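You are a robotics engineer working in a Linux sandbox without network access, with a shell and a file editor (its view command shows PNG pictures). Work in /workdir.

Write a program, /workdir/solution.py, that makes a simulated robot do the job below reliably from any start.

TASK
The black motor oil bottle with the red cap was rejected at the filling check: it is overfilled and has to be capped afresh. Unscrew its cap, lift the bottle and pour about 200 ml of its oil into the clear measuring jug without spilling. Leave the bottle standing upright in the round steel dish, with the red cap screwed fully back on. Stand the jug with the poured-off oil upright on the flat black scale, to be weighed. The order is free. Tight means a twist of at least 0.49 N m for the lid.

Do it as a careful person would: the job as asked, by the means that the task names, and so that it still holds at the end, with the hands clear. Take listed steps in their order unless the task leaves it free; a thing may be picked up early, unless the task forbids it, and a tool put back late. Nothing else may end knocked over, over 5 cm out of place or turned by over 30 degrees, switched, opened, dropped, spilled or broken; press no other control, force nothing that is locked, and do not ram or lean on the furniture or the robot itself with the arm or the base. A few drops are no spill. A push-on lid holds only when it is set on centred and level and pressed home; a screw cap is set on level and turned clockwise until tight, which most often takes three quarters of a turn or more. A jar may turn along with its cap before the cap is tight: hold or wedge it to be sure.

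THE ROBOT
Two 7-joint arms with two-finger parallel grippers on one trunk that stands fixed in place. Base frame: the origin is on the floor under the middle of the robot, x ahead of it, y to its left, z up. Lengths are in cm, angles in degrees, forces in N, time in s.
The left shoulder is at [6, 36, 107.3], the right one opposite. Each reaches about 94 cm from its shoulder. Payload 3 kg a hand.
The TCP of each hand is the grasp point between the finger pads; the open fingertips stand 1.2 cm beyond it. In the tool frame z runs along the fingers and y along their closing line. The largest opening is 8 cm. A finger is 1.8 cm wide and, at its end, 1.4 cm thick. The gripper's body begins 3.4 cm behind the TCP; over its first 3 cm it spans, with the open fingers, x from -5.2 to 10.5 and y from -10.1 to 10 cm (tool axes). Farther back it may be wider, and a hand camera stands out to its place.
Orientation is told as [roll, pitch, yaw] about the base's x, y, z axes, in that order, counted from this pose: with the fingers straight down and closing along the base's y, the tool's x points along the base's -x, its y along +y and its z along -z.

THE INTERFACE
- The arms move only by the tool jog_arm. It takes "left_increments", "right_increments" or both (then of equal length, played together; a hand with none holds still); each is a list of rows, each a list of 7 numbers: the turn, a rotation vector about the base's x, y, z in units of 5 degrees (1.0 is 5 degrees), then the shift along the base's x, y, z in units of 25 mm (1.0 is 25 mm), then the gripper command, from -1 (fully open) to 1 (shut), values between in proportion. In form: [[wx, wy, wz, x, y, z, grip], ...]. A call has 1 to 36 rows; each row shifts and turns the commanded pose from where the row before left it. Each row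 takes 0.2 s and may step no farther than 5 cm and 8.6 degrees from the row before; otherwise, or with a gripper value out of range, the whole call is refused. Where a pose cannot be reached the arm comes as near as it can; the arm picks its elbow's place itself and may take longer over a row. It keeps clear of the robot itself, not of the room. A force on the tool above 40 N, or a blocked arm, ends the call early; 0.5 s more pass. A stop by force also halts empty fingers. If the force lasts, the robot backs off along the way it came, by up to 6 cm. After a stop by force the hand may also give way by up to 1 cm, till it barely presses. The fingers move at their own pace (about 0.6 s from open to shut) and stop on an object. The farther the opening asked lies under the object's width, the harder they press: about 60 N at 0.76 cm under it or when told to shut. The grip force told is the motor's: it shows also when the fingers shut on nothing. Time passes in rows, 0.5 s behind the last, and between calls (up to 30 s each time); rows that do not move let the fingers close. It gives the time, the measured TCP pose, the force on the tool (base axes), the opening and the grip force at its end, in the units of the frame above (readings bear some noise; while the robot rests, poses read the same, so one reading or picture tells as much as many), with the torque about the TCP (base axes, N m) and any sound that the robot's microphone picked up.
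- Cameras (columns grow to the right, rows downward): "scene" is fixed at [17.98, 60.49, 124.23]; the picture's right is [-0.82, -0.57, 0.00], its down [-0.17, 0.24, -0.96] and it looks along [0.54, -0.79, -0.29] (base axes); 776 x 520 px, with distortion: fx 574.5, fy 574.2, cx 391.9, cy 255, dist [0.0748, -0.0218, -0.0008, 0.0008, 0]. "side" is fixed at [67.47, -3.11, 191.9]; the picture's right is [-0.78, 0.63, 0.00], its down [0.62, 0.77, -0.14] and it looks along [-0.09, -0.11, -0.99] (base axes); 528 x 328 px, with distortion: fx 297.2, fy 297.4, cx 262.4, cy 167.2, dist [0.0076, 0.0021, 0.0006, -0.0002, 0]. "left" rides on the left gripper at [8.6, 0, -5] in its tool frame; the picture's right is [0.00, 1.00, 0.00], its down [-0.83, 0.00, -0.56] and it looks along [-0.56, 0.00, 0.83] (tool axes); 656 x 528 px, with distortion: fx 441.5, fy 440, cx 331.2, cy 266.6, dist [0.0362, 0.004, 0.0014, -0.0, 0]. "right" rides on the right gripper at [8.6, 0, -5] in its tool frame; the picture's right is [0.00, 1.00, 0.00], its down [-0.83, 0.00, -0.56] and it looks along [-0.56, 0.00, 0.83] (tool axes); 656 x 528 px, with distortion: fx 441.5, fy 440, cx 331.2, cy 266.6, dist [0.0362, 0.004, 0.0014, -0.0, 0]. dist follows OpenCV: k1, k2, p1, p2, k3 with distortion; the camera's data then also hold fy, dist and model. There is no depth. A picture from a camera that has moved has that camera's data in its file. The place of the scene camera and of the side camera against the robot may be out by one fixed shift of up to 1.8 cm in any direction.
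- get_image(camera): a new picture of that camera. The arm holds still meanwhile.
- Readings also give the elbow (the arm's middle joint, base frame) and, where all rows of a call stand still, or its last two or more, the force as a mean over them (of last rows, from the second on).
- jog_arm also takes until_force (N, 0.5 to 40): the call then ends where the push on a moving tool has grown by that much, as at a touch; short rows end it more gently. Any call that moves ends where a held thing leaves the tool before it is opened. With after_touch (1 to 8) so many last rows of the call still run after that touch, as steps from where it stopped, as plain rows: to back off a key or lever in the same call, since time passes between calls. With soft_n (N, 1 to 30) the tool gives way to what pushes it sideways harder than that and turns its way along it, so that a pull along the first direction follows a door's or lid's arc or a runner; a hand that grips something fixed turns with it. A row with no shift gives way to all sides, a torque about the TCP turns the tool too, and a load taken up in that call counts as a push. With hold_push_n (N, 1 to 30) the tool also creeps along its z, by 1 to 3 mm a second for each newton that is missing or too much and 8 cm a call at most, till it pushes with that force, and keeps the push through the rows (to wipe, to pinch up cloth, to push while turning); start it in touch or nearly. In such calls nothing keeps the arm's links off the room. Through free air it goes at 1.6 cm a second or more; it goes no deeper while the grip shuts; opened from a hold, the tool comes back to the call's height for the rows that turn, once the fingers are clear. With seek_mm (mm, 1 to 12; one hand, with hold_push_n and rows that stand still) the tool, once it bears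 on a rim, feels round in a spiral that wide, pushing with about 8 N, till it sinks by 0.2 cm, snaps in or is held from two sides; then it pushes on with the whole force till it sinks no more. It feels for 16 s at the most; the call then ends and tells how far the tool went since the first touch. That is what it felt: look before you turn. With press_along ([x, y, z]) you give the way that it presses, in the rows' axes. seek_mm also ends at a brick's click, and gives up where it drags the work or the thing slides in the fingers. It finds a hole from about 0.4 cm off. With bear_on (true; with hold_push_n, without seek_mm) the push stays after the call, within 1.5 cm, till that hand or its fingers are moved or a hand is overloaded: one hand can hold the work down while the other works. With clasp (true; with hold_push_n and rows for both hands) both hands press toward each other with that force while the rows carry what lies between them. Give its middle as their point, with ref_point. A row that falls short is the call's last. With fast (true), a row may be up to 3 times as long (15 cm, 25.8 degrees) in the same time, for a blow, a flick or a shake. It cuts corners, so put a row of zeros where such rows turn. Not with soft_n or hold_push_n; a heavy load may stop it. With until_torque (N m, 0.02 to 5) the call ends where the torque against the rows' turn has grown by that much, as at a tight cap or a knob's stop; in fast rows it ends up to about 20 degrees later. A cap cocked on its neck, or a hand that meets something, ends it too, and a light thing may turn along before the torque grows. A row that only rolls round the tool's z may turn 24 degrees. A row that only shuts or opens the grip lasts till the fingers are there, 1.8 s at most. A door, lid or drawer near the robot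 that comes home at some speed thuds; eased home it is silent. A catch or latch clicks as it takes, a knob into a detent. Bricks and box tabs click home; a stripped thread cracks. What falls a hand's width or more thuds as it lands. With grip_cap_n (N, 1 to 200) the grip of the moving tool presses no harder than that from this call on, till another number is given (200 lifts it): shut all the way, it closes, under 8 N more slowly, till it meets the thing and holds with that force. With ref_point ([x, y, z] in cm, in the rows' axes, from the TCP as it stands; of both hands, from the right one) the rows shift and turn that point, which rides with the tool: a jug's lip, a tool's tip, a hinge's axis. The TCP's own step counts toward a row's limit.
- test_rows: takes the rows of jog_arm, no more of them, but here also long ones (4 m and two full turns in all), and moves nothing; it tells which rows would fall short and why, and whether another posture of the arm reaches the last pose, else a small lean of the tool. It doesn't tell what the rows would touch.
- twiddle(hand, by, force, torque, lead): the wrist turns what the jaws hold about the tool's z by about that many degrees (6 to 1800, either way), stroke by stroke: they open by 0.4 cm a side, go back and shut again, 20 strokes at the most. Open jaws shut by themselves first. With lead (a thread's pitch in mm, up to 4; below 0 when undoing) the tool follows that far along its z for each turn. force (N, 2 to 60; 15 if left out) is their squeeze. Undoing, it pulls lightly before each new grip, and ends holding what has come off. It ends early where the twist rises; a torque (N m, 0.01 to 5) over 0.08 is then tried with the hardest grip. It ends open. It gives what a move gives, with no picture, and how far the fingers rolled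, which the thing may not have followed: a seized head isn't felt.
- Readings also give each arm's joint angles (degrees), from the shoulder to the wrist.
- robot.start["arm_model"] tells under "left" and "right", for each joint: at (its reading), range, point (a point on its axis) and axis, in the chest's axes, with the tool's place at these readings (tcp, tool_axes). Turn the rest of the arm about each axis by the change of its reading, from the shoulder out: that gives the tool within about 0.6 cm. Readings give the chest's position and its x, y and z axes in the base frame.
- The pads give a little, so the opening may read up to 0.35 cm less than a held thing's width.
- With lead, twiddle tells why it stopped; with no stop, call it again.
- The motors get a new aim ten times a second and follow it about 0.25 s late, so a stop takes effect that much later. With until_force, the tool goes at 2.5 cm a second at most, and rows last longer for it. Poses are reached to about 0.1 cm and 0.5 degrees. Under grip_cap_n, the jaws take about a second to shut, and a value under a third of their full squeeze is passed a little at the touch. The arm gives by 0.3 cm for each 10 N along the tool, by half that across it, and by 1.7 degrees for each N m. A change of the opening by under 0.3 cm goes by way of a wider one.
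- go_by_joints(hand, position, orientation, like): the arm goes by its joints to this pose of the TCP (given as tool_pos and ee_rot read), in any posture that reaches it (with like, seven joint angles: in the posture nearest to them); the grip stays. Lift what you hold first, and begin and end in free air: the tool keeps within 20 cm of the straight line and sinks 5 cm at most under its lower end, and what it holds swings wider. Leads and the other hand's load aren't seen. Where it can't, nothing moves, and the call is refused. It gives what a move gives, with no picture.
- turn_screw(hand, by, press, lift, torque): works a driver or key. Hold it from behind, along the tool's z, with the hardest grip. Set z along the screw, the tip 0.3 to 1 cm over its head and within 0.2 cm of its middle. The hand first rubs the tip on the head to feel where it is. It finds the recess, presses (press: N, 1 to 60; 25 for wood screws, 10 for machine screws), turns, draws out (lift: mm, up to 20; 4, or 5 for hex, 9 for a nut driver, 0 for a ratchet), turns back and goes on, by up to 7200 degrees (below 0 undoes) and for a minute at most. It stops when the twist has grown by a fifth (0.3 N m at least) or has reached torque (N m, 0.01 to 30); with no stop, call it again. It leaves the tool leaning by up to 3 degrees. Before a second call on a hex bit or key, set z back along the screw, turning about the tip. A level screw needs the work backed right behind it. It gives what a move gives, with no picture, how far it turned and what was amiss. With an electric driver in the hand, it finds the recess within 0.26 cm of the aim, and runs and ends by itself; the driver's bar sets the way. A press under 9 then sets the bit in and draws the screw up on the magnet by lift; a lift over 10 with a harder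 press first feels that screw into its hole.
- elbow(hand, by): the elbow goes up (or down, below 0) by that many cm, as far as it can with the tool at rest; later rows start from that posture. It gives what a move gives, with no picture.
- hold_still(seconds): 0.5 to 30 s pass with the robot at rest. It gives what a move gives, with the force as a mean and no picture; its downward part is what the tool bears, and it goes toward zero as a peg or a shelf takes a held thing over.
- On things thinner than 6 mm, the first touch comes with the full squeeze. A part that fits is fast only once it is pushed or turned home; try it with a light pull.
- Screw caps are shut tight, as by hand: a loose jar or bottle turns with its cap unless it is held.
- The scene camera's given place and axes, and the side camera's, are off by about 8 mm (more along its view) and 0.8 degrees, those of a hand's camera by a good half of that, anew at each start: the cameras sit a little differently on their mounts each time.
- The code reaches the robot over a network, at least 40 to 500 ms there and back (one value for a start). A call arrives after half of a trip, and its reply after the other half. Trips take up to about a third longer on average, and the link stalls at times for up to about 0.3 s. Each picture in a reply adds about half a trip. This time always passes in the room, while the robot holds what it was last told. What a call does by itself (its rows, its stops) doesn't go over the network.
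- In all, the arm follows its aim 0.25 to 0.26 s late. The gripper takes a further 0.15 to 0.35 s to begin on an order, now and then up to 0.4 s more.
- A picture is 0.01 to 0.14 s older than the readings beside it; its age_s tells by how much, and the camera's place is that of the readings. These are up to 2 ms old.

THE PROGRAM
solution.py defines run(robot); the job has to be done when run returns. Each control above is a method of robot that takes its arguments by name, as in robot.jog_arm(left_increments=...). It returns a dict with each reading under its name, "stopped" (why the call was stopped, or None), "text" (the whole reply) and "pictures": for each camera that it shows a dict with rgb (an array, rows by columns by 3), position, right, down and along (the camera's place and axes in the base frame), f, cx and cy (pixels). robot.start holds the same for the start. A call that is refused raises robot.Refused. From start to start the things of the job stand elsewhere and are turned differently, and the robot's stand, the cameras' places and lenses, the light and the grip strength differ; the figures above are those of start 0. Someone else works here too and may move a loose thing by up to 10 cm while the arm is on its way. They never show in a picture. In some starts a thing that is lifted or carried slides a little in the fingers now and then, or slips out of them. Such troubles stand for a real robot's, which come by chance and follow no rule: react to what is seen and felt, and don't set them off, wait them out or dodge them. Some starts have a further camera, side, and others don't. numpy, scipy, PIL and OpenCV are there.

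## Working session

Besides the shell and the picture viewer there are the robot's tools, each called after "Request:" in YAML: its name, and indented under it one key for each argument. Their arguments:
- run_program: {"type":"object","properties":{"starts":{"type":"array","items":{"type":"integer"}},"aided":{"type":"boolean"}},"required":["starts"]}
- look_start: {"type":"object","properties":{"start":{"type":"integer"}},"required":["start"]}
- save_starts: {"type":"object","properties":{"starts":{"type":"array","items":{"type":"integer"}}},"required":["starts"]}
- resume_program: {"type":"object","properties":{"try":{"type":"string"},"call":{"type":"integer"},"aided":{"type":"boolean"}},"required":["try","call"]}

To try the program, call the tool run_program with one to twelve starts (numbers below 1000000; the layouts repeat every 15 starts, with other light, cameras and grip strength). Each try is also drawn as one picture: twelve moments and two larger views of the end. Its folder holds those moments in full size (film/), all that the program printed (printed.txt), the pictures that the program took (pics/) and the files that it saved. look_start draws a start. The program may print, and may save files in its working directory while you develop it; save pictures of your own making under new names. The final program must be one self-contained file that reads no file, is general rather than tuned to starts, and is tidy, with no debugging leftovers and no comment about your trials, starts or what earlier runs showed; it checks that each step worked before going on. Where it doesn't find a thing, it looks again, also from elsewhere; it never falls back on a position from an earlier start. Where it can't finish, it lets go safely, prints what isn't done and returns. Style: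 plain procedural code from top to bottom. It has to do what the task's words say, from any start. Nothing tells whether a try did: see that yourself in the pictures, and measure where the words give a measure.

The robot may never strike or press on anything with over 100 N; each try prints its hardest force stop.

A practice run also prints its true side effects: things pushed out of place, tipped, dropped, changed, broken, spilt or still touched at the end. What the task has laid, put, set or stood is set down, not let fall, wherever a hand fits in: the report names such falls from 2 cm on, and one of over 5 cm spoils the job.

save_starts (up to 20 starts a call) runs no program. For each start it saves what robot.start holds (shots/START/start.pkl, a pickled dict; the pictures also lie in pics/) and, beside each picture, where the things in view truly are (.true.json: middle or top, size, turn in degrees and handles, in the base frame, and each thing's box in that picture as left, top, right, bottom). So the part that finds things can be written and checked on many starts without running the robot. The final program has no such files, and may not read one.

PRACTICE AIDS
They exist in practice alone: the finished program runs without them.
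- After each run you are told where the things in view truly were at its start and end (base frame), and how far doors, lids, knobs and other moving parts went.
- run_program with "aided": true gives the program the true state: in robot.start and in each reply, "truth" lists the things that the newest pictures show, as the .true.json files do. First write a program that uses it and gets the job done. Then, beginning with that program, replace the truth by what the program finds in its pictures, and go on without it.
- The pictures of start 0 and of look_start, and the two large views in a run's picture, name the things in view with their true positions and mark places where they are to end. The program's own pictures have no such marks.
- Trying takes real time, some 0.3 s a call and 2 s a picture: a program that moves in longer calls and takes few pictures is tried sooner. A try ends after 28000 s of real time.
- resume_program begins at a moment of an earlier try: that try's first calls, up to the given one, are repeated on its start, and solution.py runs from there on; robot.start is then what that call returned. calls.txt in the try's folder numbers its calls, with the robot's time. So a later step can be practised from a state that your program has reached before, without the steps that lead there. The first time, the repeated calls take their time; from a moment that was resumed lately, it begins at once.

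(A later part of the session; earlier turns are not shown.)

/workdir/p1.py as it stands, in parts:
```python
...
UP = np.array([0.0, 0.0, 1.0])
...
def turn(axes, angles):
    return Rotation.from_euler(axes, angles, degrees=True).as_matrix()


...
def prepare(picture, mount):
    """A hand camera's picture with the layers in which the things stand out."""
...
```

```bash
cd /workdir && cat > p2.py <<'E'


# ---------------------------------------------------------------- moving

DOWN = np.diag([-1.0, 1.0, -1.0])
LEVEL = np.array([[0.0, 0.0, 1.0], [0.0, -1.0, 0.0], [1.0, 0.0, 0.0]])
CAMERA, CAMERA_TILT = np.array([8.6, 0.0, -5.0]), 34.2
SHOULDER = dict(left=np.array([6.0, 36.0, 107.3]), right=np.array([6.0, -36.0, 107.3]))
WRIST_RANGE = (-209, 119)

now = {}                              # the newest readings
grip = dict(left=-1.0, right=-1.0)    # the gripper commands that stand
mounts = dict(left=np.zeros(6), right=np.zeros(6))


class Trouble(Exception):
    """A step did not work and trying again has not helped."""


def pose(hand):
    return np.array(now[hand + "_tool_pos"]), turn("xyz", now[hand + "_ee_rot"]) @ DOWN


def jog(robot, hand, steps, **options):
    """Plays steps of (turn, shift); tells why it was stopped, or None."""
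    rows = [[float(n) for n in (*np.divide(spin, 5), *np.divide(shift, 2.5), grip[hand])] for spin, shift in steps]
    for first in range(0, len(rows), 36):
        now.update(robot.jog_arm(**{hand + "_increments": rows[first:first + 36]}, **options))
        if now["stopped"]:
            break
    return now["stopped"]


def move(robot, hand, position, axes=None, step=3.5, spin=8.0, **options):
    """Goes straight to a pose, turning the way round that the wrist allows."""
    here, facing = pose(hand)
    twist = Rotation.from_matrix((facing if axes is None else axes) @ facing.T).as_rotvec(degrees=True)
    wrist = now[hand + "_joint angles"][6] + twist @ facing[:, 2] * (1 if hand == "right" else -1)
    if np.linalg.norm(twist) > 100 and not WRIST_RANGE[0] < wrist < WRIST_RANGE[1]:
        twist *= 1 - 360 / np.linalg.norm(twist)
    count = int(max(1, np.ceil(np.linalg.norm(position - here) / step), np.ceil(np.linalg.norm(twist) / spin)))
    return jog(robot, hand, [(twist / count, (position - here) / count)] * count, **options)


def fingers(robot, hand, opening):
    grip[hand] = 1 - opening / 4
    jog(robot, hand, [(0 * UP, 0 * UP)])
    return now[hand + "_opening"]


def look(robot, hand):
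    now.update(robot.hold_still(seconds=0.5))
    now.update(robot.get_image(camera=hand))
    return prepare(now["pictures"][hand], mounts[hand])


def look_at(robot, hand, spot, distance, yaw, tilt):
    """A picture of a spot from this distance, the camera leaning by tilt toward the heading yaw."""
    axes = turn("yz", [CAMERA_TILT - tilt, yaw]) @ DOWN
    eye = np.array(spot[:3]) - distance * turn("yz", [-tilt, yaw]) @ -UP
    move(robot, hand, eye - axes @ CAMERA, axes)
    return look(robot, hand)
E
cat > dbg.py <<'E'


# ---- development wrapper (not part of the final program)
import json, time
_run = run
_T0 = time.time()


class Spy:
    def __init__(self, robot):
        self.r = robot; self.start = robot.start; self.Refused = robot.Refused; self.n = 0; self.log = open("log.jsonl", "w"); self.last = {}
        self.note("start", {}, robot.start)

    def note(self, name, k, r):
        d = {a: (b.tolist() if hasattr(b, "tolist") else b) for a, b in r.items() if a not in ("pictures", "arm_model", "text")}
        d["call"] = name; d["n"] = self.n; d["clock"] = round(time.time() - _T0, 1)
        d["args"] = {a: (len(b) if a.endswith("increments") else b) for a, b in k.items()}
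        d["extra"] = [l for l in r.get("text", "").split("\n") if not l.startswith(("left_", "right_", "chest", "time", "right joints", "left joints", "truth", "stopped"))][:4]
        self.log.write(json.dumps(d, default=lambda o: o.tolist() if hasattr(o, "tolist") else str(o)) + "\n"); self.log.flush()
        if name == "jog_arm" and any("reach" in l or "short" in l for l in d["extra"]): print("   [%d] SHORT" % self.n, d["extra"])
        if name == "get_image":
            for t in r.get("truth") or []:
                if t["name"] in ("lid", "measuring jug", "steel parts dish", "parts scale", "motor oil bottle"):
                    c = np.r_[t["centre"], (t.get("yaw") or 0) / 10, (t.get("tilt") or 0) / 5]
                    if abs(c - self.last.get(t["name"], c + 9)).max() > 0.25:
                        print("      [%d t%.0f] TRUE %s %s yaw %s tilt %s" % (self.n, r["time_s"], t["name"], t["centre"], t.get("yaw"), t.get("tilt"))); self.last[t["name"]] = c

    def __getattr__(self, name):
        def call(**k):
            self.n += 1; r = getattr(self.r, name)(**k); self.note(name, k, r); return r
        return call


def run(robot):
    np.set_printoptions(precision=2, suppress=True, linewidth=170)
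    _run(Spy(robot)); print("CLOCK", round(time.time() - _T0), now["time_s"])
E
cat > e7.py <<'E'

def run(robot):
    now.update(robot.start)
    T={t['name']:t for t in robot.start['truth']}
    for hand,L in (('right',[((74,-36,80),52,-45,24),((73,-32,80),52,10,20),((74,-18,80),52,60,26),((70,-30,80),50,120,14),((68,-34,80),50,175,8)]),
            ('left',[((74,38,80),52,45,24),((73,26,80),52,-10,20),((76,4,80),56,-60,26),((66,8,80),52,-120,12),((68,24,80),52,-175,8)])):
        for a in L: look_at(robot,hand,*a)
        if hand=='right': move(robot,hand,np.array([52,-32,120]),DOWN)
    cap=np.array(T['lid']['centre']); foot=cap-[0,0,21.5]
    look_at(robot,'left',cap-[0,0,5],32,-90,38); look_at(robot,'left',cap-[0,0,5],30,-45,35)
    now.update(robot.go_by_joints(hand='right',position=[48,-15,114],orientation=[0,90,180],like=[64,26,-14,131,-125,71,-15]))
    move(robot,'right',foot+[-22,-6,24],LEVEL); look(robot,'right')
    move(robot,'right',foot+[-18,0,10],LEVEL); look(robot,'left')
    move(robot,'right',foot+[-9,0,10],LEVEL,step=1.5,until_force=6); look(robot,'left'); look(robot,'right')
E
cat p1.py p2.py e7.py dbg.py > solution.py; python -c "import solution"
```

```text
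(no output)
```

Request:
run_program:
  starts: [1,2,3,4,5,6,7,8,9,12,13,14]
  aided: true

```text
start 1: the program crashed; ended at 4 s after 3 calls; force stops 0; side effects: none; picture: runs/008_start1/film.png
truly, at the start (base frame, cm): motor oil bottle middle [72.0, 10.0, 92.9], turned 0.0 degrees; measuring jug middle [64.7, -36.0, 87.2], turned 72.0 degrees; parts dish top [65.7, 30.5, 81.4], turned 175.0 degrees; parts scale pan top [71.8, 10.0, 81.8], turned -90.0 degrees; lid middle [72.0, 10.0, 103.3], turned 0.0 degrees; steel parts dish middle [65.7, 30.5, 82.1], turned 175.0 degrees; parts scale tare button middle [61.4, 4.5, 81.9], slid to -0.0 (shut 0.0, open 0.2); parts scale middle [70.0, 10.0, 80.9], turned -90.0 degrees
truly, at the end (base frame, cm): motor oil bottle middle [72.0, 10.0, 92.9], turned 0.0 degrees; measuring jug middle [64.7, -36.0, 87.2], turned 72.0 degrees; parts dish top [65.7, 30.5, 81.4], turned 175.0 degrees; parts scale pan top [71.8, 10.0, 81.8], turned -90.0 degrees; lid middle [72.0, 10.0, 103.3], turned 0.0 degrees; steel parts dish middle [65.7, 30.5, 82.1], turned 175.0 degrees; parts scale tare button middle [61.4, 4.5, 81.9], slid to -0.0 (shut 0.0, open 0.2); parts scale middle [70.0, 10.0, 80.9], turned -90.0 degrees; crankshaft middle [81.3, -62.8, 106.3], turned to 0.0 degrees (shut 0.0, open 360.0)
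truly, parts that move: parts scale tare button slides from 0 (shut) to 2 (open) mm: -0 at the start, -0 to -0 on the way, -0 at the end; crankshaft turns from 0 (shut) to 360 (open) degrees: 0 at the start, 0 to 0 on the way, 0 at the end
Traceback (most recent call last):
  File "solution.py", line 303, in run
    _run(Spy(robot)); print("CLOCK", round(time.time() - _T0), now["time_s"])
    ~~~~^^^^^^^^^^^^
  File "solution.py", line 260, in run
    for a in L: look_at(robot,hand,*a)
                ~~~~~~~^^^^^^^^^^^^^^^
  File "solution.py", line 253, in look_at
    return look(robot, hand)
  File "solution.py", line 244, in look
    now.update(robot.get_image(camera=hand))
               ~~~~~~~~~~~~~~~^^^^^^^^^^^^^
  File "solution.py", line 297, in call
    self.n += 1; r = getattr(self.r, name)(**k); self.note(name, k, r); return r
                                                 ~~~~~~~~~^^^^^^^^^^^^
  File "solution.py", line 293, in note
    print("      [%d t%.0f] TRUE %s %s yaw %s tilt %s" % (self.n, r["time_s"], t["name"], t["centre"], t.get("yaw"), t.get("tilt"))); self.last[t["name"]] = c
                                                                  ~^^^^^^^^^^
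KeyError: 'time_s'

start 2: the program crashed; ended at 4 s after 3 calls; force stops 0; side effects: none; picture: runs/008_start2/film.png
truly, at the start (base frame, cm): motor oil bottle middle [72.0, 5.0, 92.9], turned 0.0 degrees; measuring jug middle [70.3, -33.1, 87.2], turned 121.0 degrees; parts dish top [64.7, 30.2, 81.4], turned -154.0 degrees; parts scale pan top [71.8, 5.0, 81.8], turned -90.0 degrees; lid middle [72.0, 5.0, 103.3], turned 0.0 degrees
truly, at the end (base frame, cm): motor oil bottle middle [72.0, 5.0, 92.9], turned 0.0 degrees; measuring jug middle [70.3, -33.1, 87.2], turned 121.0 degrees; parts dish top [64.7, 30.2, 81.4], turned -154.0 degrees; parts scale pan top [71.8, 5.0, 81.8], turned -90.0 degrees; lid middle [72.0, 5.0, 103.3], turned 0.0 degrees
Traceback (most recent call last):
  File "solution.py", line 303, in run
    _run(Spy(robot)); print("CLOCK", round(time.time() - _T0), now["time_s"])
    ~~~~^^^^^^^^^^^^
  File "solution.py", line 260, in run
    for a in L: look_at(robot,hand,*a)
                ~~~~~~~^^^^^^^^^^^^^^^
  File "solution.py", line 253, in look_at
    return look(robot, hand)
  File "solution.py", line 244, in look
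    now.update(robot.get_image(camera=hand))
               ~~~~~~~~~~~~~~~^^^^^^^^^^^^^
  File "solution.py", line 297, in call
    self.n += 1; r = getattr(self.r, name)(**k); self.note(name, k, r); return r
                                                 ~~~~~~~~~^^^^^^^^^^^^
  File "solution.py", line 293, in note
    print("      [%d t%.0f] TRUE %s %s yaw %s tilt %s" % (self.n, r["time_s"], t["name"], t["centre"], t.get("yaw"), t.get("tilt"))); self.last[t["name"]] = c
                                                                  ~^^^^^^^^^^
KeyError: 'time_s'

start 3: the program crashed; ended at 3 s after 3 calls; force stops 0; side effects: none; picture: runs/008_start3/film.png
truly, at the start (base frame, cm): motor oil bottle middle [72.0, 5.0, 92.9], turned 0.0 degrees; measuring jug middle [73.1, -17.8, 87.2], turned -63.0 degrees; parts dish top [64.8, 34.4, 81.4], turned -119.0 degrees; parts scale pan top [71.8, 5.0, 81.8], turned -90.0 degrees; lid middle [72.0, 5.0, 103.3], turned 0.0 degrees; steel parts dish middle [64.8, 34.4, 82.1], turned -119.0 degrees
truly, at the end (base frame, cm): motor oil bottle middle [72.0, 5.0, 92.9], turned 0.0 degrees; measuring jug middle [73.1, -17.8, 87.2], turned -63.0 degrees; parts dish top [64.8, 34.4, 81.4], turned -119.0 degrees; parts scale pan top [71.8, 5.0, 81.8], turned -90.0 degrees; lid middle [72.0, 5.0, 103.3], turned 0.0 degrees; steel parts dish middle [64.8, 34.4, 82.1], turned -119.0 degrees
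Traceback (most recent call last):
  File "solution.py", line 303, in run
    _run(Spy(robot)); print("CLOCK", round(time.time() - _T0), now["time_s"])
    ~~~~^^^^^^^^^^^^
  File "solution.py", line 260, in run
    for a in L: look_at(robot,hand,*a)
                ~~~~~~~^^^^^^^^^^^^^^^
  File "solution.py", line 253, in look_at
    return look(robot, hand)
  File "solution.py", line 244, in look
    now.update(robot.get_image(camera=hand))
               ~~~~~~~~~~~~~~~^^^^^^^^^^^^^
  File "solution.py", line 297, in call
    self.n += 1; r = getattr(self.r, name)(**k); self.note(name, k, r); return r
                                                 ~~~~~~~~~^^^^^^^^^^^^
  File "solution.py", line 293, in note
    print("      [%d t%.0f] TRUE %s %s yaw %s tilt %s" % (self.n, r["time_s"], t["name"], t["centre"], t.get("yaw"), t.get("tilt"))); self.last[t["name"]] = c
                                                                  ~^^^^^^^^^^
KeyError: 'time_s'

start 4: the program crashed; ended at 3 s after 3 calls; force stops 0; side effects: none; picture: runs/008_start4/film.png
truly, at the start (base frame, cm): motor oil bottle middle [77.0, 0.0, 92.9], turned 0.0 degrees; measuring jug middle [72.0, -21.2, 87.2], turned -102.0 degrees; parts dish top [74.9, 31.8, 81.4], turned 172.0 degrees; parts scale pan top [76.8, 0.0, 81.8], turned -90.0 degrees; lid middle [77.0, 0.0, 103.3], turned 0.0 degrees
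truly, at the end (base frame, cm): motor oil bottle middle [77.0, 0.0, 92.9], turned 0.0 degrees; measuring jug middle [72.0, -21.2, 87.2], turned -102.0 degrees; parts dish top [74.9, 31.8, 81.4], turned 172.0 degrees; parts scale pan top [76.8, 0.0, 81.8], turned -90.0 degrees; lid middle [77.0, 0.0, 103.3], turned 0.0 degrees; parts scale tare button middle [66.4, -5.5, 81.9], slid to -0.0 (shut 0.0, open 0.2)
truly, parts that move: parts scale tare button slides from 0 (shut) to 2 (open) mm: -0 at the start, -0 to -0 on the way, -0 at the end
Traceback (most recent call last):
  File "solution.py", line 303, in run
    _run(Spy(robot)); print("CLOCK", round(time.time() - _T0), now["time_s"])
    ~~~~^^^^^^^^^^^^
  File "solution.py", line 260, in run
    for a in L: look_at(robot,hand,*a)
                ~~~~~~~^^^^^^^^^^^^^^^
  File "solution.py", line 253, in look_at
    return look(robot, hand)
  File "solution.py", line 244, in look
    now.update(robot.get_image(camera=hand))
               ~~~~~~~~~~~~~~~^^^^^^^^^^^^^
  File "solution.py", line 297, in call
    self.n += 1; r = getattr(self.r, name)(**k); self.note(name, k, r); return r
                                                 ~~~~~~~~~^^^^^^^^^^^^
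  File "solution.py", line 293, in note
    print("      [%d t%.0f] TRUE %s %s yaw %s tilt %s" % (self.n, r["time_s"], t["name"], t["centre"], t.get("yaw"), t.get("tilt"))); self.last[t["name"]] = c
                                                                  ~^^^^^^^^^^
KeyError: 'time_s'

start 5: the program crashed; ended at 3 s after 3 calls; force stops 0; side effects: none; picture: runs/008_start5/film.png
truly, at the start (base frame, cm): motor oil bottle middle [72.0, 5.0, 92.9], turned 0.0 degrees; measuring jug middle [72.0, -28.8, 87.2], turned 110.0 degrees; parts dish top [65.5, 46.4, 81.4], turned -78.0 degrees; parts scale pan top [71.8, 5.0, 81.8], turned -90.0 degrees; lid middle [72.0, 5.0, 103.3], turned 0.0 degrees; parts scale middle [70.0, 5.0, 80.9], turned -90.0 degrees; parts scale tare button middle [61.4, -0.5, 81.9], slid to -0.0 (shut 0.0, open 0.2)
truly, at the end (base frame, cm): motor oil bottle middle [72.0, 5.0, 92.9], turned 0.0 degrees; measuring jug middle [72.0, -28.8, 87.2], turned 110.0 degrees; parts dish top [65.5, 46.4, 81.4], turned -78.0 degrees; parts scale pan top [71.8, 5.0, 81.8], turned -90.0 degrees; lid middle [72.0, 5.0, 103.3], turned 0.0 degrees; parts scale middle [70.0, 5.0, 80.9], turned -90.0 degrees; parts scale tare button middle [61.4, -0.5, 81.9], slid to -0.0 (shut 0.0, open 0.2)
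truly, parts that move: parts scale tare button slides from 0 (shut) to 2 (open) mm: -0 at the start, -0 to -0 on the way, -0 at the end
Traceback (most recent call last):
  File "solution.py", line 303, in run
    _run(Spy(robot)); print("CLOCK", round(time.time() - _T0), now["time_s"])
    ~~~~^^^^^^^^^^^^
  File "solution.py", line 260, in run
    for a in L: look_at(robot,hand,*a)
                ~~~~~~~^^^^^^^^^^^^^^^
  File "solution.py", line 253, in look_at
    return look(robot, hand)
  File "solution.py", line 244, in look
    now.update(robot.get_image(camera=hand))
               ~~~~~~~~~~~~~~~^^^^^^^^^^^^^
  File "solution.py", line 297, in call
    self.n += 1; r = getattr(self.r, name)(**k); self.note(name, k, r); return r
                                                 ~~~~~~~~~^^^^^^^^^^^^
  File "solution.py", line 293, in note
    print("      [%d t%.0f] TRUE %s %s yaw %s tilt %s" % (self.n, r["time_s"], t["name"], t["centre"], t.get("yaw"), t.get("tilt"))); self.last[t["name"]] = c
                                                                  ~^^^^^^^^^^
KeyError: 'time_s'

start 6: the program crashed; ended at 3 s after 3 calls; force stops 0; side effects: none; picture: runs/008_start6/film.png
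truly, at the start (base frame, cm): motor oil bottle middle [77.0, 5.0, 92.9], turned 0.0 degrees; measuring jug middle [72.4, -25.2, 87.2], turned 86.0 degrees; parts dish top [76.9, 24.3, 81.4], turned 90.0 degrees; parts scale pan top [76.8, 5.0, 81.8], turned -90.0 degrees; lid middle [77.0, 5.0, 103.3], turned 0.0 degrees
truly, at the end (base frame, cm): motor oil bottle middle [77.0, 5.0, 92.9], turned 0.0 degrees; measuring jug middle [72.4, -25.2, 87.2], turned 86.0 degrees; parts dish top [76.9, 24.3, 81.4], turned 90.0 degrees; parts scale pan top [76.8, 5.0, 81.8], turned -90.0 degrees; lid middle [77.0, 5.0, 103.3], turned 0.0 degrees
Traceback (most recent call last):
  File "solution.py", line 303, in run
    _run(Spy(robot)); print("CLOCK", round(time.time() - _T0), now["time_s"])
    ~~~~^^^^^^^^^^^^
  File "solution.py", line 260, in run
    for a in L: look_at(robot,hand,*a)
                ~~~~~~~^^^^^^^^^^^^^^^
  File "solution.py", line 253, in look_at
    return look(robot, hand)
  File "solution.py", line 244, in look
    now.update(robot.get_image(camera=hand))
               ~~~~~~~~~~~~~~~^^^^^^^^^^^^^
  File "solution.py", line 297, in call
    self.n += 1; r = getattr(self.r, name)(**k); self.note(name, k, r); return r
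                                                 ~~~~~~~~~^^^^^^^^^^^^
  File "solution.py", line 293, in note
    print("      [%d t%.0f] TRUE %s %s yaw %s tilt %s" % (self.n, r["time_s"], t["name"], t["centre"], t.get("yaw"), t.get("tilt"))); self.last[t["name"]] = c
                                                                  ~^^^^^^^^^^
KeyError: 'time_s'

start 7: the program crashed; ended at 3 s after 3 calls; force stops 0; side effects: none; picture: runs/008_start7/film.png
truly, at the start (base frame, cm): motor oil bottle middle [77.0, 0.0, 92.9], turned 0.0 degrees; measuring jug middle [74.7, -49.5, 87.2], turned -124.0 degrees; parts dish top [74.3, 20.5, 81.4], turned -109.0 degrees; parts scale pan top [76.8, 0.0, 81.8], turned -90.0 degrees; lid middle [77.0, 0.0, 103.3], turned 0.0 degrees; parts scale tare button middle [66.4, -5.5, 81.9], slid to -0.0 (shut 0.0, open 0.2); steel parts dish middle [74.3, 20.5, 82.1], turned -109.0 degrees; parts scale middle [75.0, 0.0, 80.9], turned -90.0 degrees
truly, at the end (base frame, cm): motor oil bottle middle [77.0, 0.0, 92.9], turned 0.0 degrees; measuring jug middle [74.7, -49.5, 87.2], turned -124.0 degrees; parts dish top [74.3, 20.5, 81.4], turned -109.0 degrees; parts scale pan top [76.8, 0.0, 81.8], turned -90.0 degrees; lid middle [77.0, 0.0, 103.3], turned 0.0 degrees; parts scale tare button middle [66.4, -5.5, 81.9], slid to -0.0 (shut 0.0, open 0.2); steel parts dish middle [74.3, 20.5, 82.1], turned -109.0 degrees; parts scale middle [75.0, 0.0, 80.9], turned -90.0 degrees
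truly, parts that move: parts scale tare button slides from 0 (shut) to 2 (open) mm: -0 at the start, -0 to -0 on the way, -0 at the end
Traceback (most recent call last):
  File "solution.py", line 303, in run
    _run(Spy(robot)); print("CLOCK", round(time.time() - _T0), now["time_s"])
    ~~~~^^^^^^^^^^^^
  File "solution.py", line 260, in run
    for a in L: look_at(robot,hand,*a)
                ~~~~~~~^^^^^^^^^^^^^^^
  File "solution.py", line 253, in look_at
    return look(robot, hand)
  File "solution.py", line 244, in look
    now.update(robot.get_image(camera=hand))
               ~~~~~~~~~~~~~~~^^^^^^^^^^^^^
  File "solution.py", line 297, in call
    self.n += 1; r = getattr(self.r, name)(**k); self.note(name, k, r); return r
                                                 ~~~~~~~~~^^^^^^^^^^^^
  File "solution.py", line 293, in note
    print("      [%d t%.0f] TRUE %s %s yaw %s tilt %s" % (self.n, r["time_s"], t["name"], t["centre"], t.get("yaw"), t.get("tilt"))); self.last[t["name"]] = c
                                                                  ~^^^^^^^^^^
KeyError: 'time_s'

start 8: the program crashed; ended at 3 s after 3 calls; force stops 0; side effects: none; picture: runs/008_start8/film.png
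truly, at the start (base frame, cm): motor oil bottle middle [72.0, 0.0, 92.9], turned 0.0 degrees; measuring jug middle [67.9, -28.1, 87.2], turned 95.0 degrees; parts dish top [67.6, 22.2, 81.4], turned 69.0 degrees; parts scale pan top [71.8, 0.0, 81.8], turned -90.0 degrees; lid middle [72.0, 0.0, 103.3], turned 0.0 degrees; parts scale tare button middle [61.4, -5.5, 81.9], slid to -0.0 (shut 0.0, open 0.2)
truly, at the end (base frame, cm): motor oil bottle middle [72.0, 0.0, 92.9], turned 0.0 degrees; measuring jug middle [67.9, -28.1, 87.2], turned 95.0 degrees; parts dish top [67.6, 22.2, 81.4], turned 69.0 degrees; parts scale pan top [71.8, 0.0, 81.8], turned -90.0 degrees; lid middle [72.0, 0.0, 103.3], turned 0.0 degrees; parts scale tare button middle [61.4, -5.5, 81.9], slid to -0.0 (shut 0.0, open 0.2)
truly, parts that move: parts scale tare button slides from 0 (shut) to 2 (open) mm: -0 at the start, -0 to -0 on the way, -0 at the end
Traceback (most recent call last):
  File "solution.py", line 303, in run
    _run(Spy(robot)); print("CLOCK", round(time.time() - _T0), now["time_s"])
    ~~~~^^^^^^^^^^^^
  File "solution.py", line 260, in run
    for a in L: look_at(robot,hand,*a)
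                ~~~~~~~^^^^^^^^^^^^^^^
  File "solution.py", line 253, in look_at
    return look(robot, hand)
  File "solution.py", line 244, in look
    now.update(robot.get_image(camera=hand))
               ~~~~~~~~~~~~~~~^^^^^^^^^^^^^
  File "solution.py", line 297, in call
    self.n += 1; r = getattr(self.r, name)(**k); self.note(name, k, r); return r
                                                 ~~~~~~~~~^^^^^^^^^^^^
  File "solution.py", line 293, in note
    print("      [%d t%.0f] TRUE %s %s yaw %s tilt %s" % (self.n, r["time_s"], t["name"], t["centre"], t.get("yaw"), t.get("tilt"))); self.last[t["name"]] = c
                                                                  ~^^^^^^^^^^
KeyError: 'time_s'

start 9: the program crashed; ended at 3 s after 3 calls; force stops 0; side effects: none; picture: runs/008_start9/film.png
truly, at the start (base frame, cm): motor oil bottle middle [67.0, 5.0, 92.9], turned 0.0 degrees; measuring jug middle [60.5, -43.6, 87.2], turned -11.0 degrees; parts dish top [64.0, 32.2, 81.4], turned -88.0 degrees; parts scale pan top [66.8, 5.0, 81.8], turned -90.0 degrees; lid middle [67.0, 5.0, 103.3], turned 0.0 degrees; crankshaft middle [76.4, -67.8, 106.3], turned to 0.0 degrees (shut 0.0, open 360.0); engine spark plug middle [65.4, -79.6, 117.3], turned to 0.0 degrees (shut 0.0, open 360.0)
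truly, at the end (base frame, cm): motor oil bottle middle [67.0, 5.0, 92.9], turned 0.0 degrees; measuring jug middle [60.5, -43.6, 87.2], turned -11.0 degrees; parts dish top [64.0, 32.2, 81.4], turned -88.0 degrees; parts scale pan top [66.8, 5.0, 81.8], turned -90.0 degrees; lid middle [67.0, 5.0, 103.3], turned 0.0 degrees
truly, parts that move: crankshaft turns from 0 (shut) to 360 (open) degrees: 0 at the start, 0 to 0 on the way, 0 at the end; engine spark plug turns from 0 (shut) to 360 (open) degrees: 0 at the start, 0 to 0 on the way, 0 at the end
Traceback (most recent call last):
  File "solution.py", line 303, in run
    _run(Spy(robot)); print("CLOCK", round(time.time() - _T0), now["time_s"])
    ~~~~^^^^^^^^^^^^
  File "solution.py", line 260, in run
    for a in L: look_at(robot,hand,*a)
                ~~~~~~~^^^^^^^^^^^^^^^
  File "solution.py", line 253, in look_at
    return look(robot, hand)
  File "solution.py", line 244, in look
    now.update(robot.get_image(camera=hand))
               ~~~~~~~~~~~~~~~^^^^^^^^^^^^^
  File "solution.py", line 297, in call
    self.n += 1; r = getattr(self.r, name)(**k); self.note(name, k, r); return r
                                                 ~~~~~~~~~^^^^^^^^^^^^
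  File "solution.py", line 293, in note
    print("      [%d t%.0f] TRUE %s %s yaw %s tilt %s" % (self.n, r["time_s"], t["name"], t["centre"], t.get("yaw"), t.get("tilt"))); self.last[t["name"]] = c
                                                                  ~^^^^^^^^^^
KeyError: 'time_s'

start 12: the program crashed; ended at 4 s after 3 calls; force stops 0; side effects: none; picture: runs/008_start12/film.png
truly, at the start (base frame, cm): motor oil bottle middle [77.0, 5.0, 92.9], turned 0.0 degrees; measuring jug middle [76.3, -19.7, 87.2], turned -42.0 degrees; parts dish top [70.0, 53.8, 81.4], turned -119.0 degrees; parts scale pan top [76.8, 5.0, 81.8], turned -90.0 degrees; lid middle [77.0, 5.0, 103.3], turned 0.0 degrees
truly, at the end (base frame, cm): motor oil bottle middle [77.0, 5.0, 92.9], turned 0.0 degrees; measuring jug middle [76.3, -19.7, 87.2], turned -42.0 degrees; parts dish top [70.0, 53.8, 81.4], turned -119.0 degrees; parts scale pan top [76.8, 5.0, 81.8], turned -90.0 degrees; lid middle [77.0, 5.0, 103.3], turned 0.0 degrees
Traceback (most recent call last):
  File "solution.py", line 303, in run
    _run(Spy(robot)); print("CLOCK", round(time.time() - _T0), now["time_s"])
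    ~~~~^^^^^^^^^^^^
  File "solution.py", line 260, in run
    for a in L: look_at(robot,hand,*a)
                ~~~~~~~^^^^^^^^^^^^^^^
  File "solution.py", line 253, in look_at
    return look(robot, hand)
  File "solution.py", line 244, in look
    now.update(robot.get_image(camera=hand))
               ~~~~~~~~~~~~~~~^^^^^^^^^^^^^
  File "solution.py", line 297, in call
    self.n += 1; r = getattr(self.r, name)(**k); self.note(name, k, r); return r
                                                 ~~~~~~~~~^^^^^^^^^^^^
  File "solution.py", line 293, in note
    print("      [%d t%.0f] TRUE %s %s yaw %s tilt %s" % (self.n, r["time_s"], t["name"], t["centre"], t.get("yaw"), t.get("tilt"))); self.last[t["name"]] = c
                                                                  ~^^^^^^^^^^
KeyError: 'time_s'

start 13: the program crashed; ended at 3 s after 3 calls; force stops 0; side effects: none; picture: runs/008_start13/film.png
truly, at the start (base frame, cm): motor oil bottle middle [72.0, 5.0, 92.9], turned 0.0 degrees; measuring jug middle [68.7, -26.4, 87.2], turned 121.0 degrees; parts dish top [67.0, 27.8, 81.4], turned -145.0 degrees; parts scale pan top [71.8, 5.0, 81.8], turned -90.0 degrees; lid middle [72.0, 5.0, 103.3], turned 0.0 degrees; steel parts dish middle [67.0, 27.8, 82.1], turned -145.0 degrees
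truly, at the end (base frame, cm): motor oil bottle middle [72.0, 5.0, 92.9], turned 0.0 degrees; measuring jug middle [68.7, -26.4, 87.2], turned 121.0 degrees; parts dish top [67.0, 27.8, 81.4], turned -145.0 degrees; parts scale pan top [71.8, 5.0, 81.8], turned -90.0 degrees; lid middle [72.0, 5.0, 103.3], turned 0.0 degrees; steel parts dish middle [67.0, 27.8, 82.1], turned -145.0 degrees
Traceback (most recent call last):
  File "solution.py", line 303, in run
    _run(Spy(robot)); print("CLOCK", round(time.time() - _T0), now["time_s"])
    ~~~~^^^^^^^^^^^^
  File "solution.py", line 260, in run
    for a in L: look_at(robot,hand,*a)
                ~~~~~~~^^^^^^^^^^^^^^^
  File "solution.py", line 253, in look_at
    return look(robot, hand)
  File "solution.py", line 244, in look
    now.update(robot.get_image(camera=hand))
               ~~~~~~~~~~~~~~~^^^^^^^^^^^^^
  File "solution.py", line 297, in call
    self.n += 1; r = getattr(self.r, name)(**k); self.note(name, k, r); return r
                                                 ~~~~~~~~~^^^^^^^^^^^^
  File "solution.py", line 293, in note
    print("      [%d t%.0f] TRUE %s %s yaw %s tilt %s" % (self.n, r["time_s"], t["name"], t["centre"], t.get("yaw"), t.get("tilt"))); self.last[t["name"]] = c
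                                                                  ~^^^^^^^^^^
KeyError: 'time_s'

start 14: the program crashed; ended at 3 s after 3 calls; force stops 0; side effects: none; picture: runs/008_start14/film.png
truly, at the start (base frame, cm): motor oil bottle middle [72.0, 0.0, 92.9], turned 0.0 degrees; measuring jug middle [65.2, -44.8, 87.2], turned 149.0 degrees; parts dish top [70.9, 21.9, 81.4], turned 135.0 degrees; parts scale pan top [71.8, 0.0, 81.8], turned -90.0 degrees; lid middle [72.0, 0.0, 103.3], turned 0.0 degrees
truly, at the end (base frame, cm): motor oil bottle middle [72.0, 0.0, 92.9], turned 0.0 degrees; measuring jug middle [65.2, -44.8, 87.2], turned 149.0 degrees; parts dish top [70.9, 21.9, 81.4], turned 135.0 degrees; parts scale pan top [71.8, 0.0, 81.8], turned -90.0 degrees; lid middle [72.0, 0.0, 103.3], turned 0.0 degrees; parts scale tare button middle [61.4, -5.5, 81.9], slid to -0.0 (shut 0.0, open 0.2)
truly, parts that move: parts scale tare button slides from 0 (shut) to 2 (open) mm: -0 at the start, -0 to -0 on the way, -0 at the end
Traceback (most recent call last):
  File "solution.py", line 303, in run
    _run(Spy(robot)); print("CLOCK", round(time.time() - _T0), now["time_s"])
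    ~~~~^^^^^^^^^^^^
  File "solution.py", line 260, in run
    for a in L: look_at(robot,hand,*a)
                ~~~~~~~^^^^^^^^^^^^^^^
  File "solution.py", line 253, in look_at
    return look(robot, hand)
  File "solution.py", line 244, in look
    now.update(robot.get_image(camera=hand))
               ~~~~~~~~~~~~~~~^^^^^^^^^^^^^
  File "solution.py", line 297, in call
    self.n += 1; r = getattr(self.r, name)(**k); self.note(name, k, r); return r
                                                 ~~~~~~~~~^^^^^^^^^^^^
  File "solution.py", line 293, in note
    print("      [%d t%.0f] TRUE %s %s yaw %s tilt %s" % (self.n, r["time_s"], t["name"], t["centre"], t.get("yaw"), t.get("tilt"))); self.last[t["name"]] = c
                                                                  ~^^^^^^^^^^
KeyError: 'time_s'
```

```bash
cd /workdir && rm -rf runs/008_* && sed -i 's/r\["time_s"\], t\["name"\]/now.get("time_s", 0), t["name"]/' dbg.py && cat > mock.py <<'E'
import pickle,numpy as np,json,glob
from scipy.spatial.transform import Rotation as Rot
class Mock:
    class Refused(Exception): pass
    def __init__(s,n=0):
        s.start=pickle.load(open(f'/workdir/shots/{n}/start.pkl','rb')); T={}
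        for f in glob.glob(f'/workdir/shots/{n}/pics/*.true.json'):
            for t in json.load(open(f))['things']: T[t['name']]=t
        s.start['truth']=list(T.values()); s.s={k:v for k,v in s.start.items() if k not in('pictures','truth','arm_model')}
    def jog_arm(s,**k):
        for h in('left','right'):
            for r in k.get(h+'_increments',[]):
                json.dumps(r); assert np.linalg.norm(r[:3])*5<=8.6 and np.linalg.norm(r[3:6])*2.5<=5 and abs(r[6])<=1,r
                s.s[h+'_tool_pos']=list(np.array(s.s[h+'_tool_pos'])+2.5*np.array(r[3:6]))
                s.s[h+'_ee_rot']=list((Rot.from_rotvec(5*np.array(r[:3]),degrees=True)*Rot.from_euler('xyz',s.s[h+'_ee_rot'],degrees=True)).as_euler('xyz',degrees=True))
        return dict(s.s)
    def hold_still(s,seconds): return dict(s.s)
    def go_by_joints(s,hand,position,orientation,like=None):
        json.dumps([position,orientation,like]); s.s[hand+'_tool_pos']=position; s.s[hand+'_ee_rot']=orientation; return dict(s.s)
    def get_image(s,camera): return dict(pictures={camera:s.start['pictures'][camera]},truth=s.start['truth'],text='',stopped=None)
E
cat p1.py p2.py e7.py dbg.py > solution.py; cd /tmp && python -c "
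import sys; sys.path.insert(0,'/workdir')
import solution,mock; solution.run(mock.Mock())"
```

```text
      [3 t0] TRUE motor oil bottle [72.0, 0.0, 92.9] yaw 0.0 tilt 0
      [3 t0] TRUE measuring jug [70.4, -39.4, 87.2] yaw -102.0 tilt 0
      [3 t0] TRUE lid [72.0, 0.0, 103.3] yaw 0.0 tilt 0
      [3 t0] TRUE steel parts dish [73.5, 19.6, 82.1] yaw 114.0 tilt 0
      [3 t0] TRUE parts scale [70.0, 0.0, 80.9] yaw -90.0 tilt 0
CLOCK 0 0.0
/workdir/solution.py:219: UserWarning: Gimbal lock detected. Setting third angle to zero since it is not possible to uniquely determine all angles.
  now.update(robot.jog_arm(**{hand + "_increments": rows[first:first + 36]}, **options))
```

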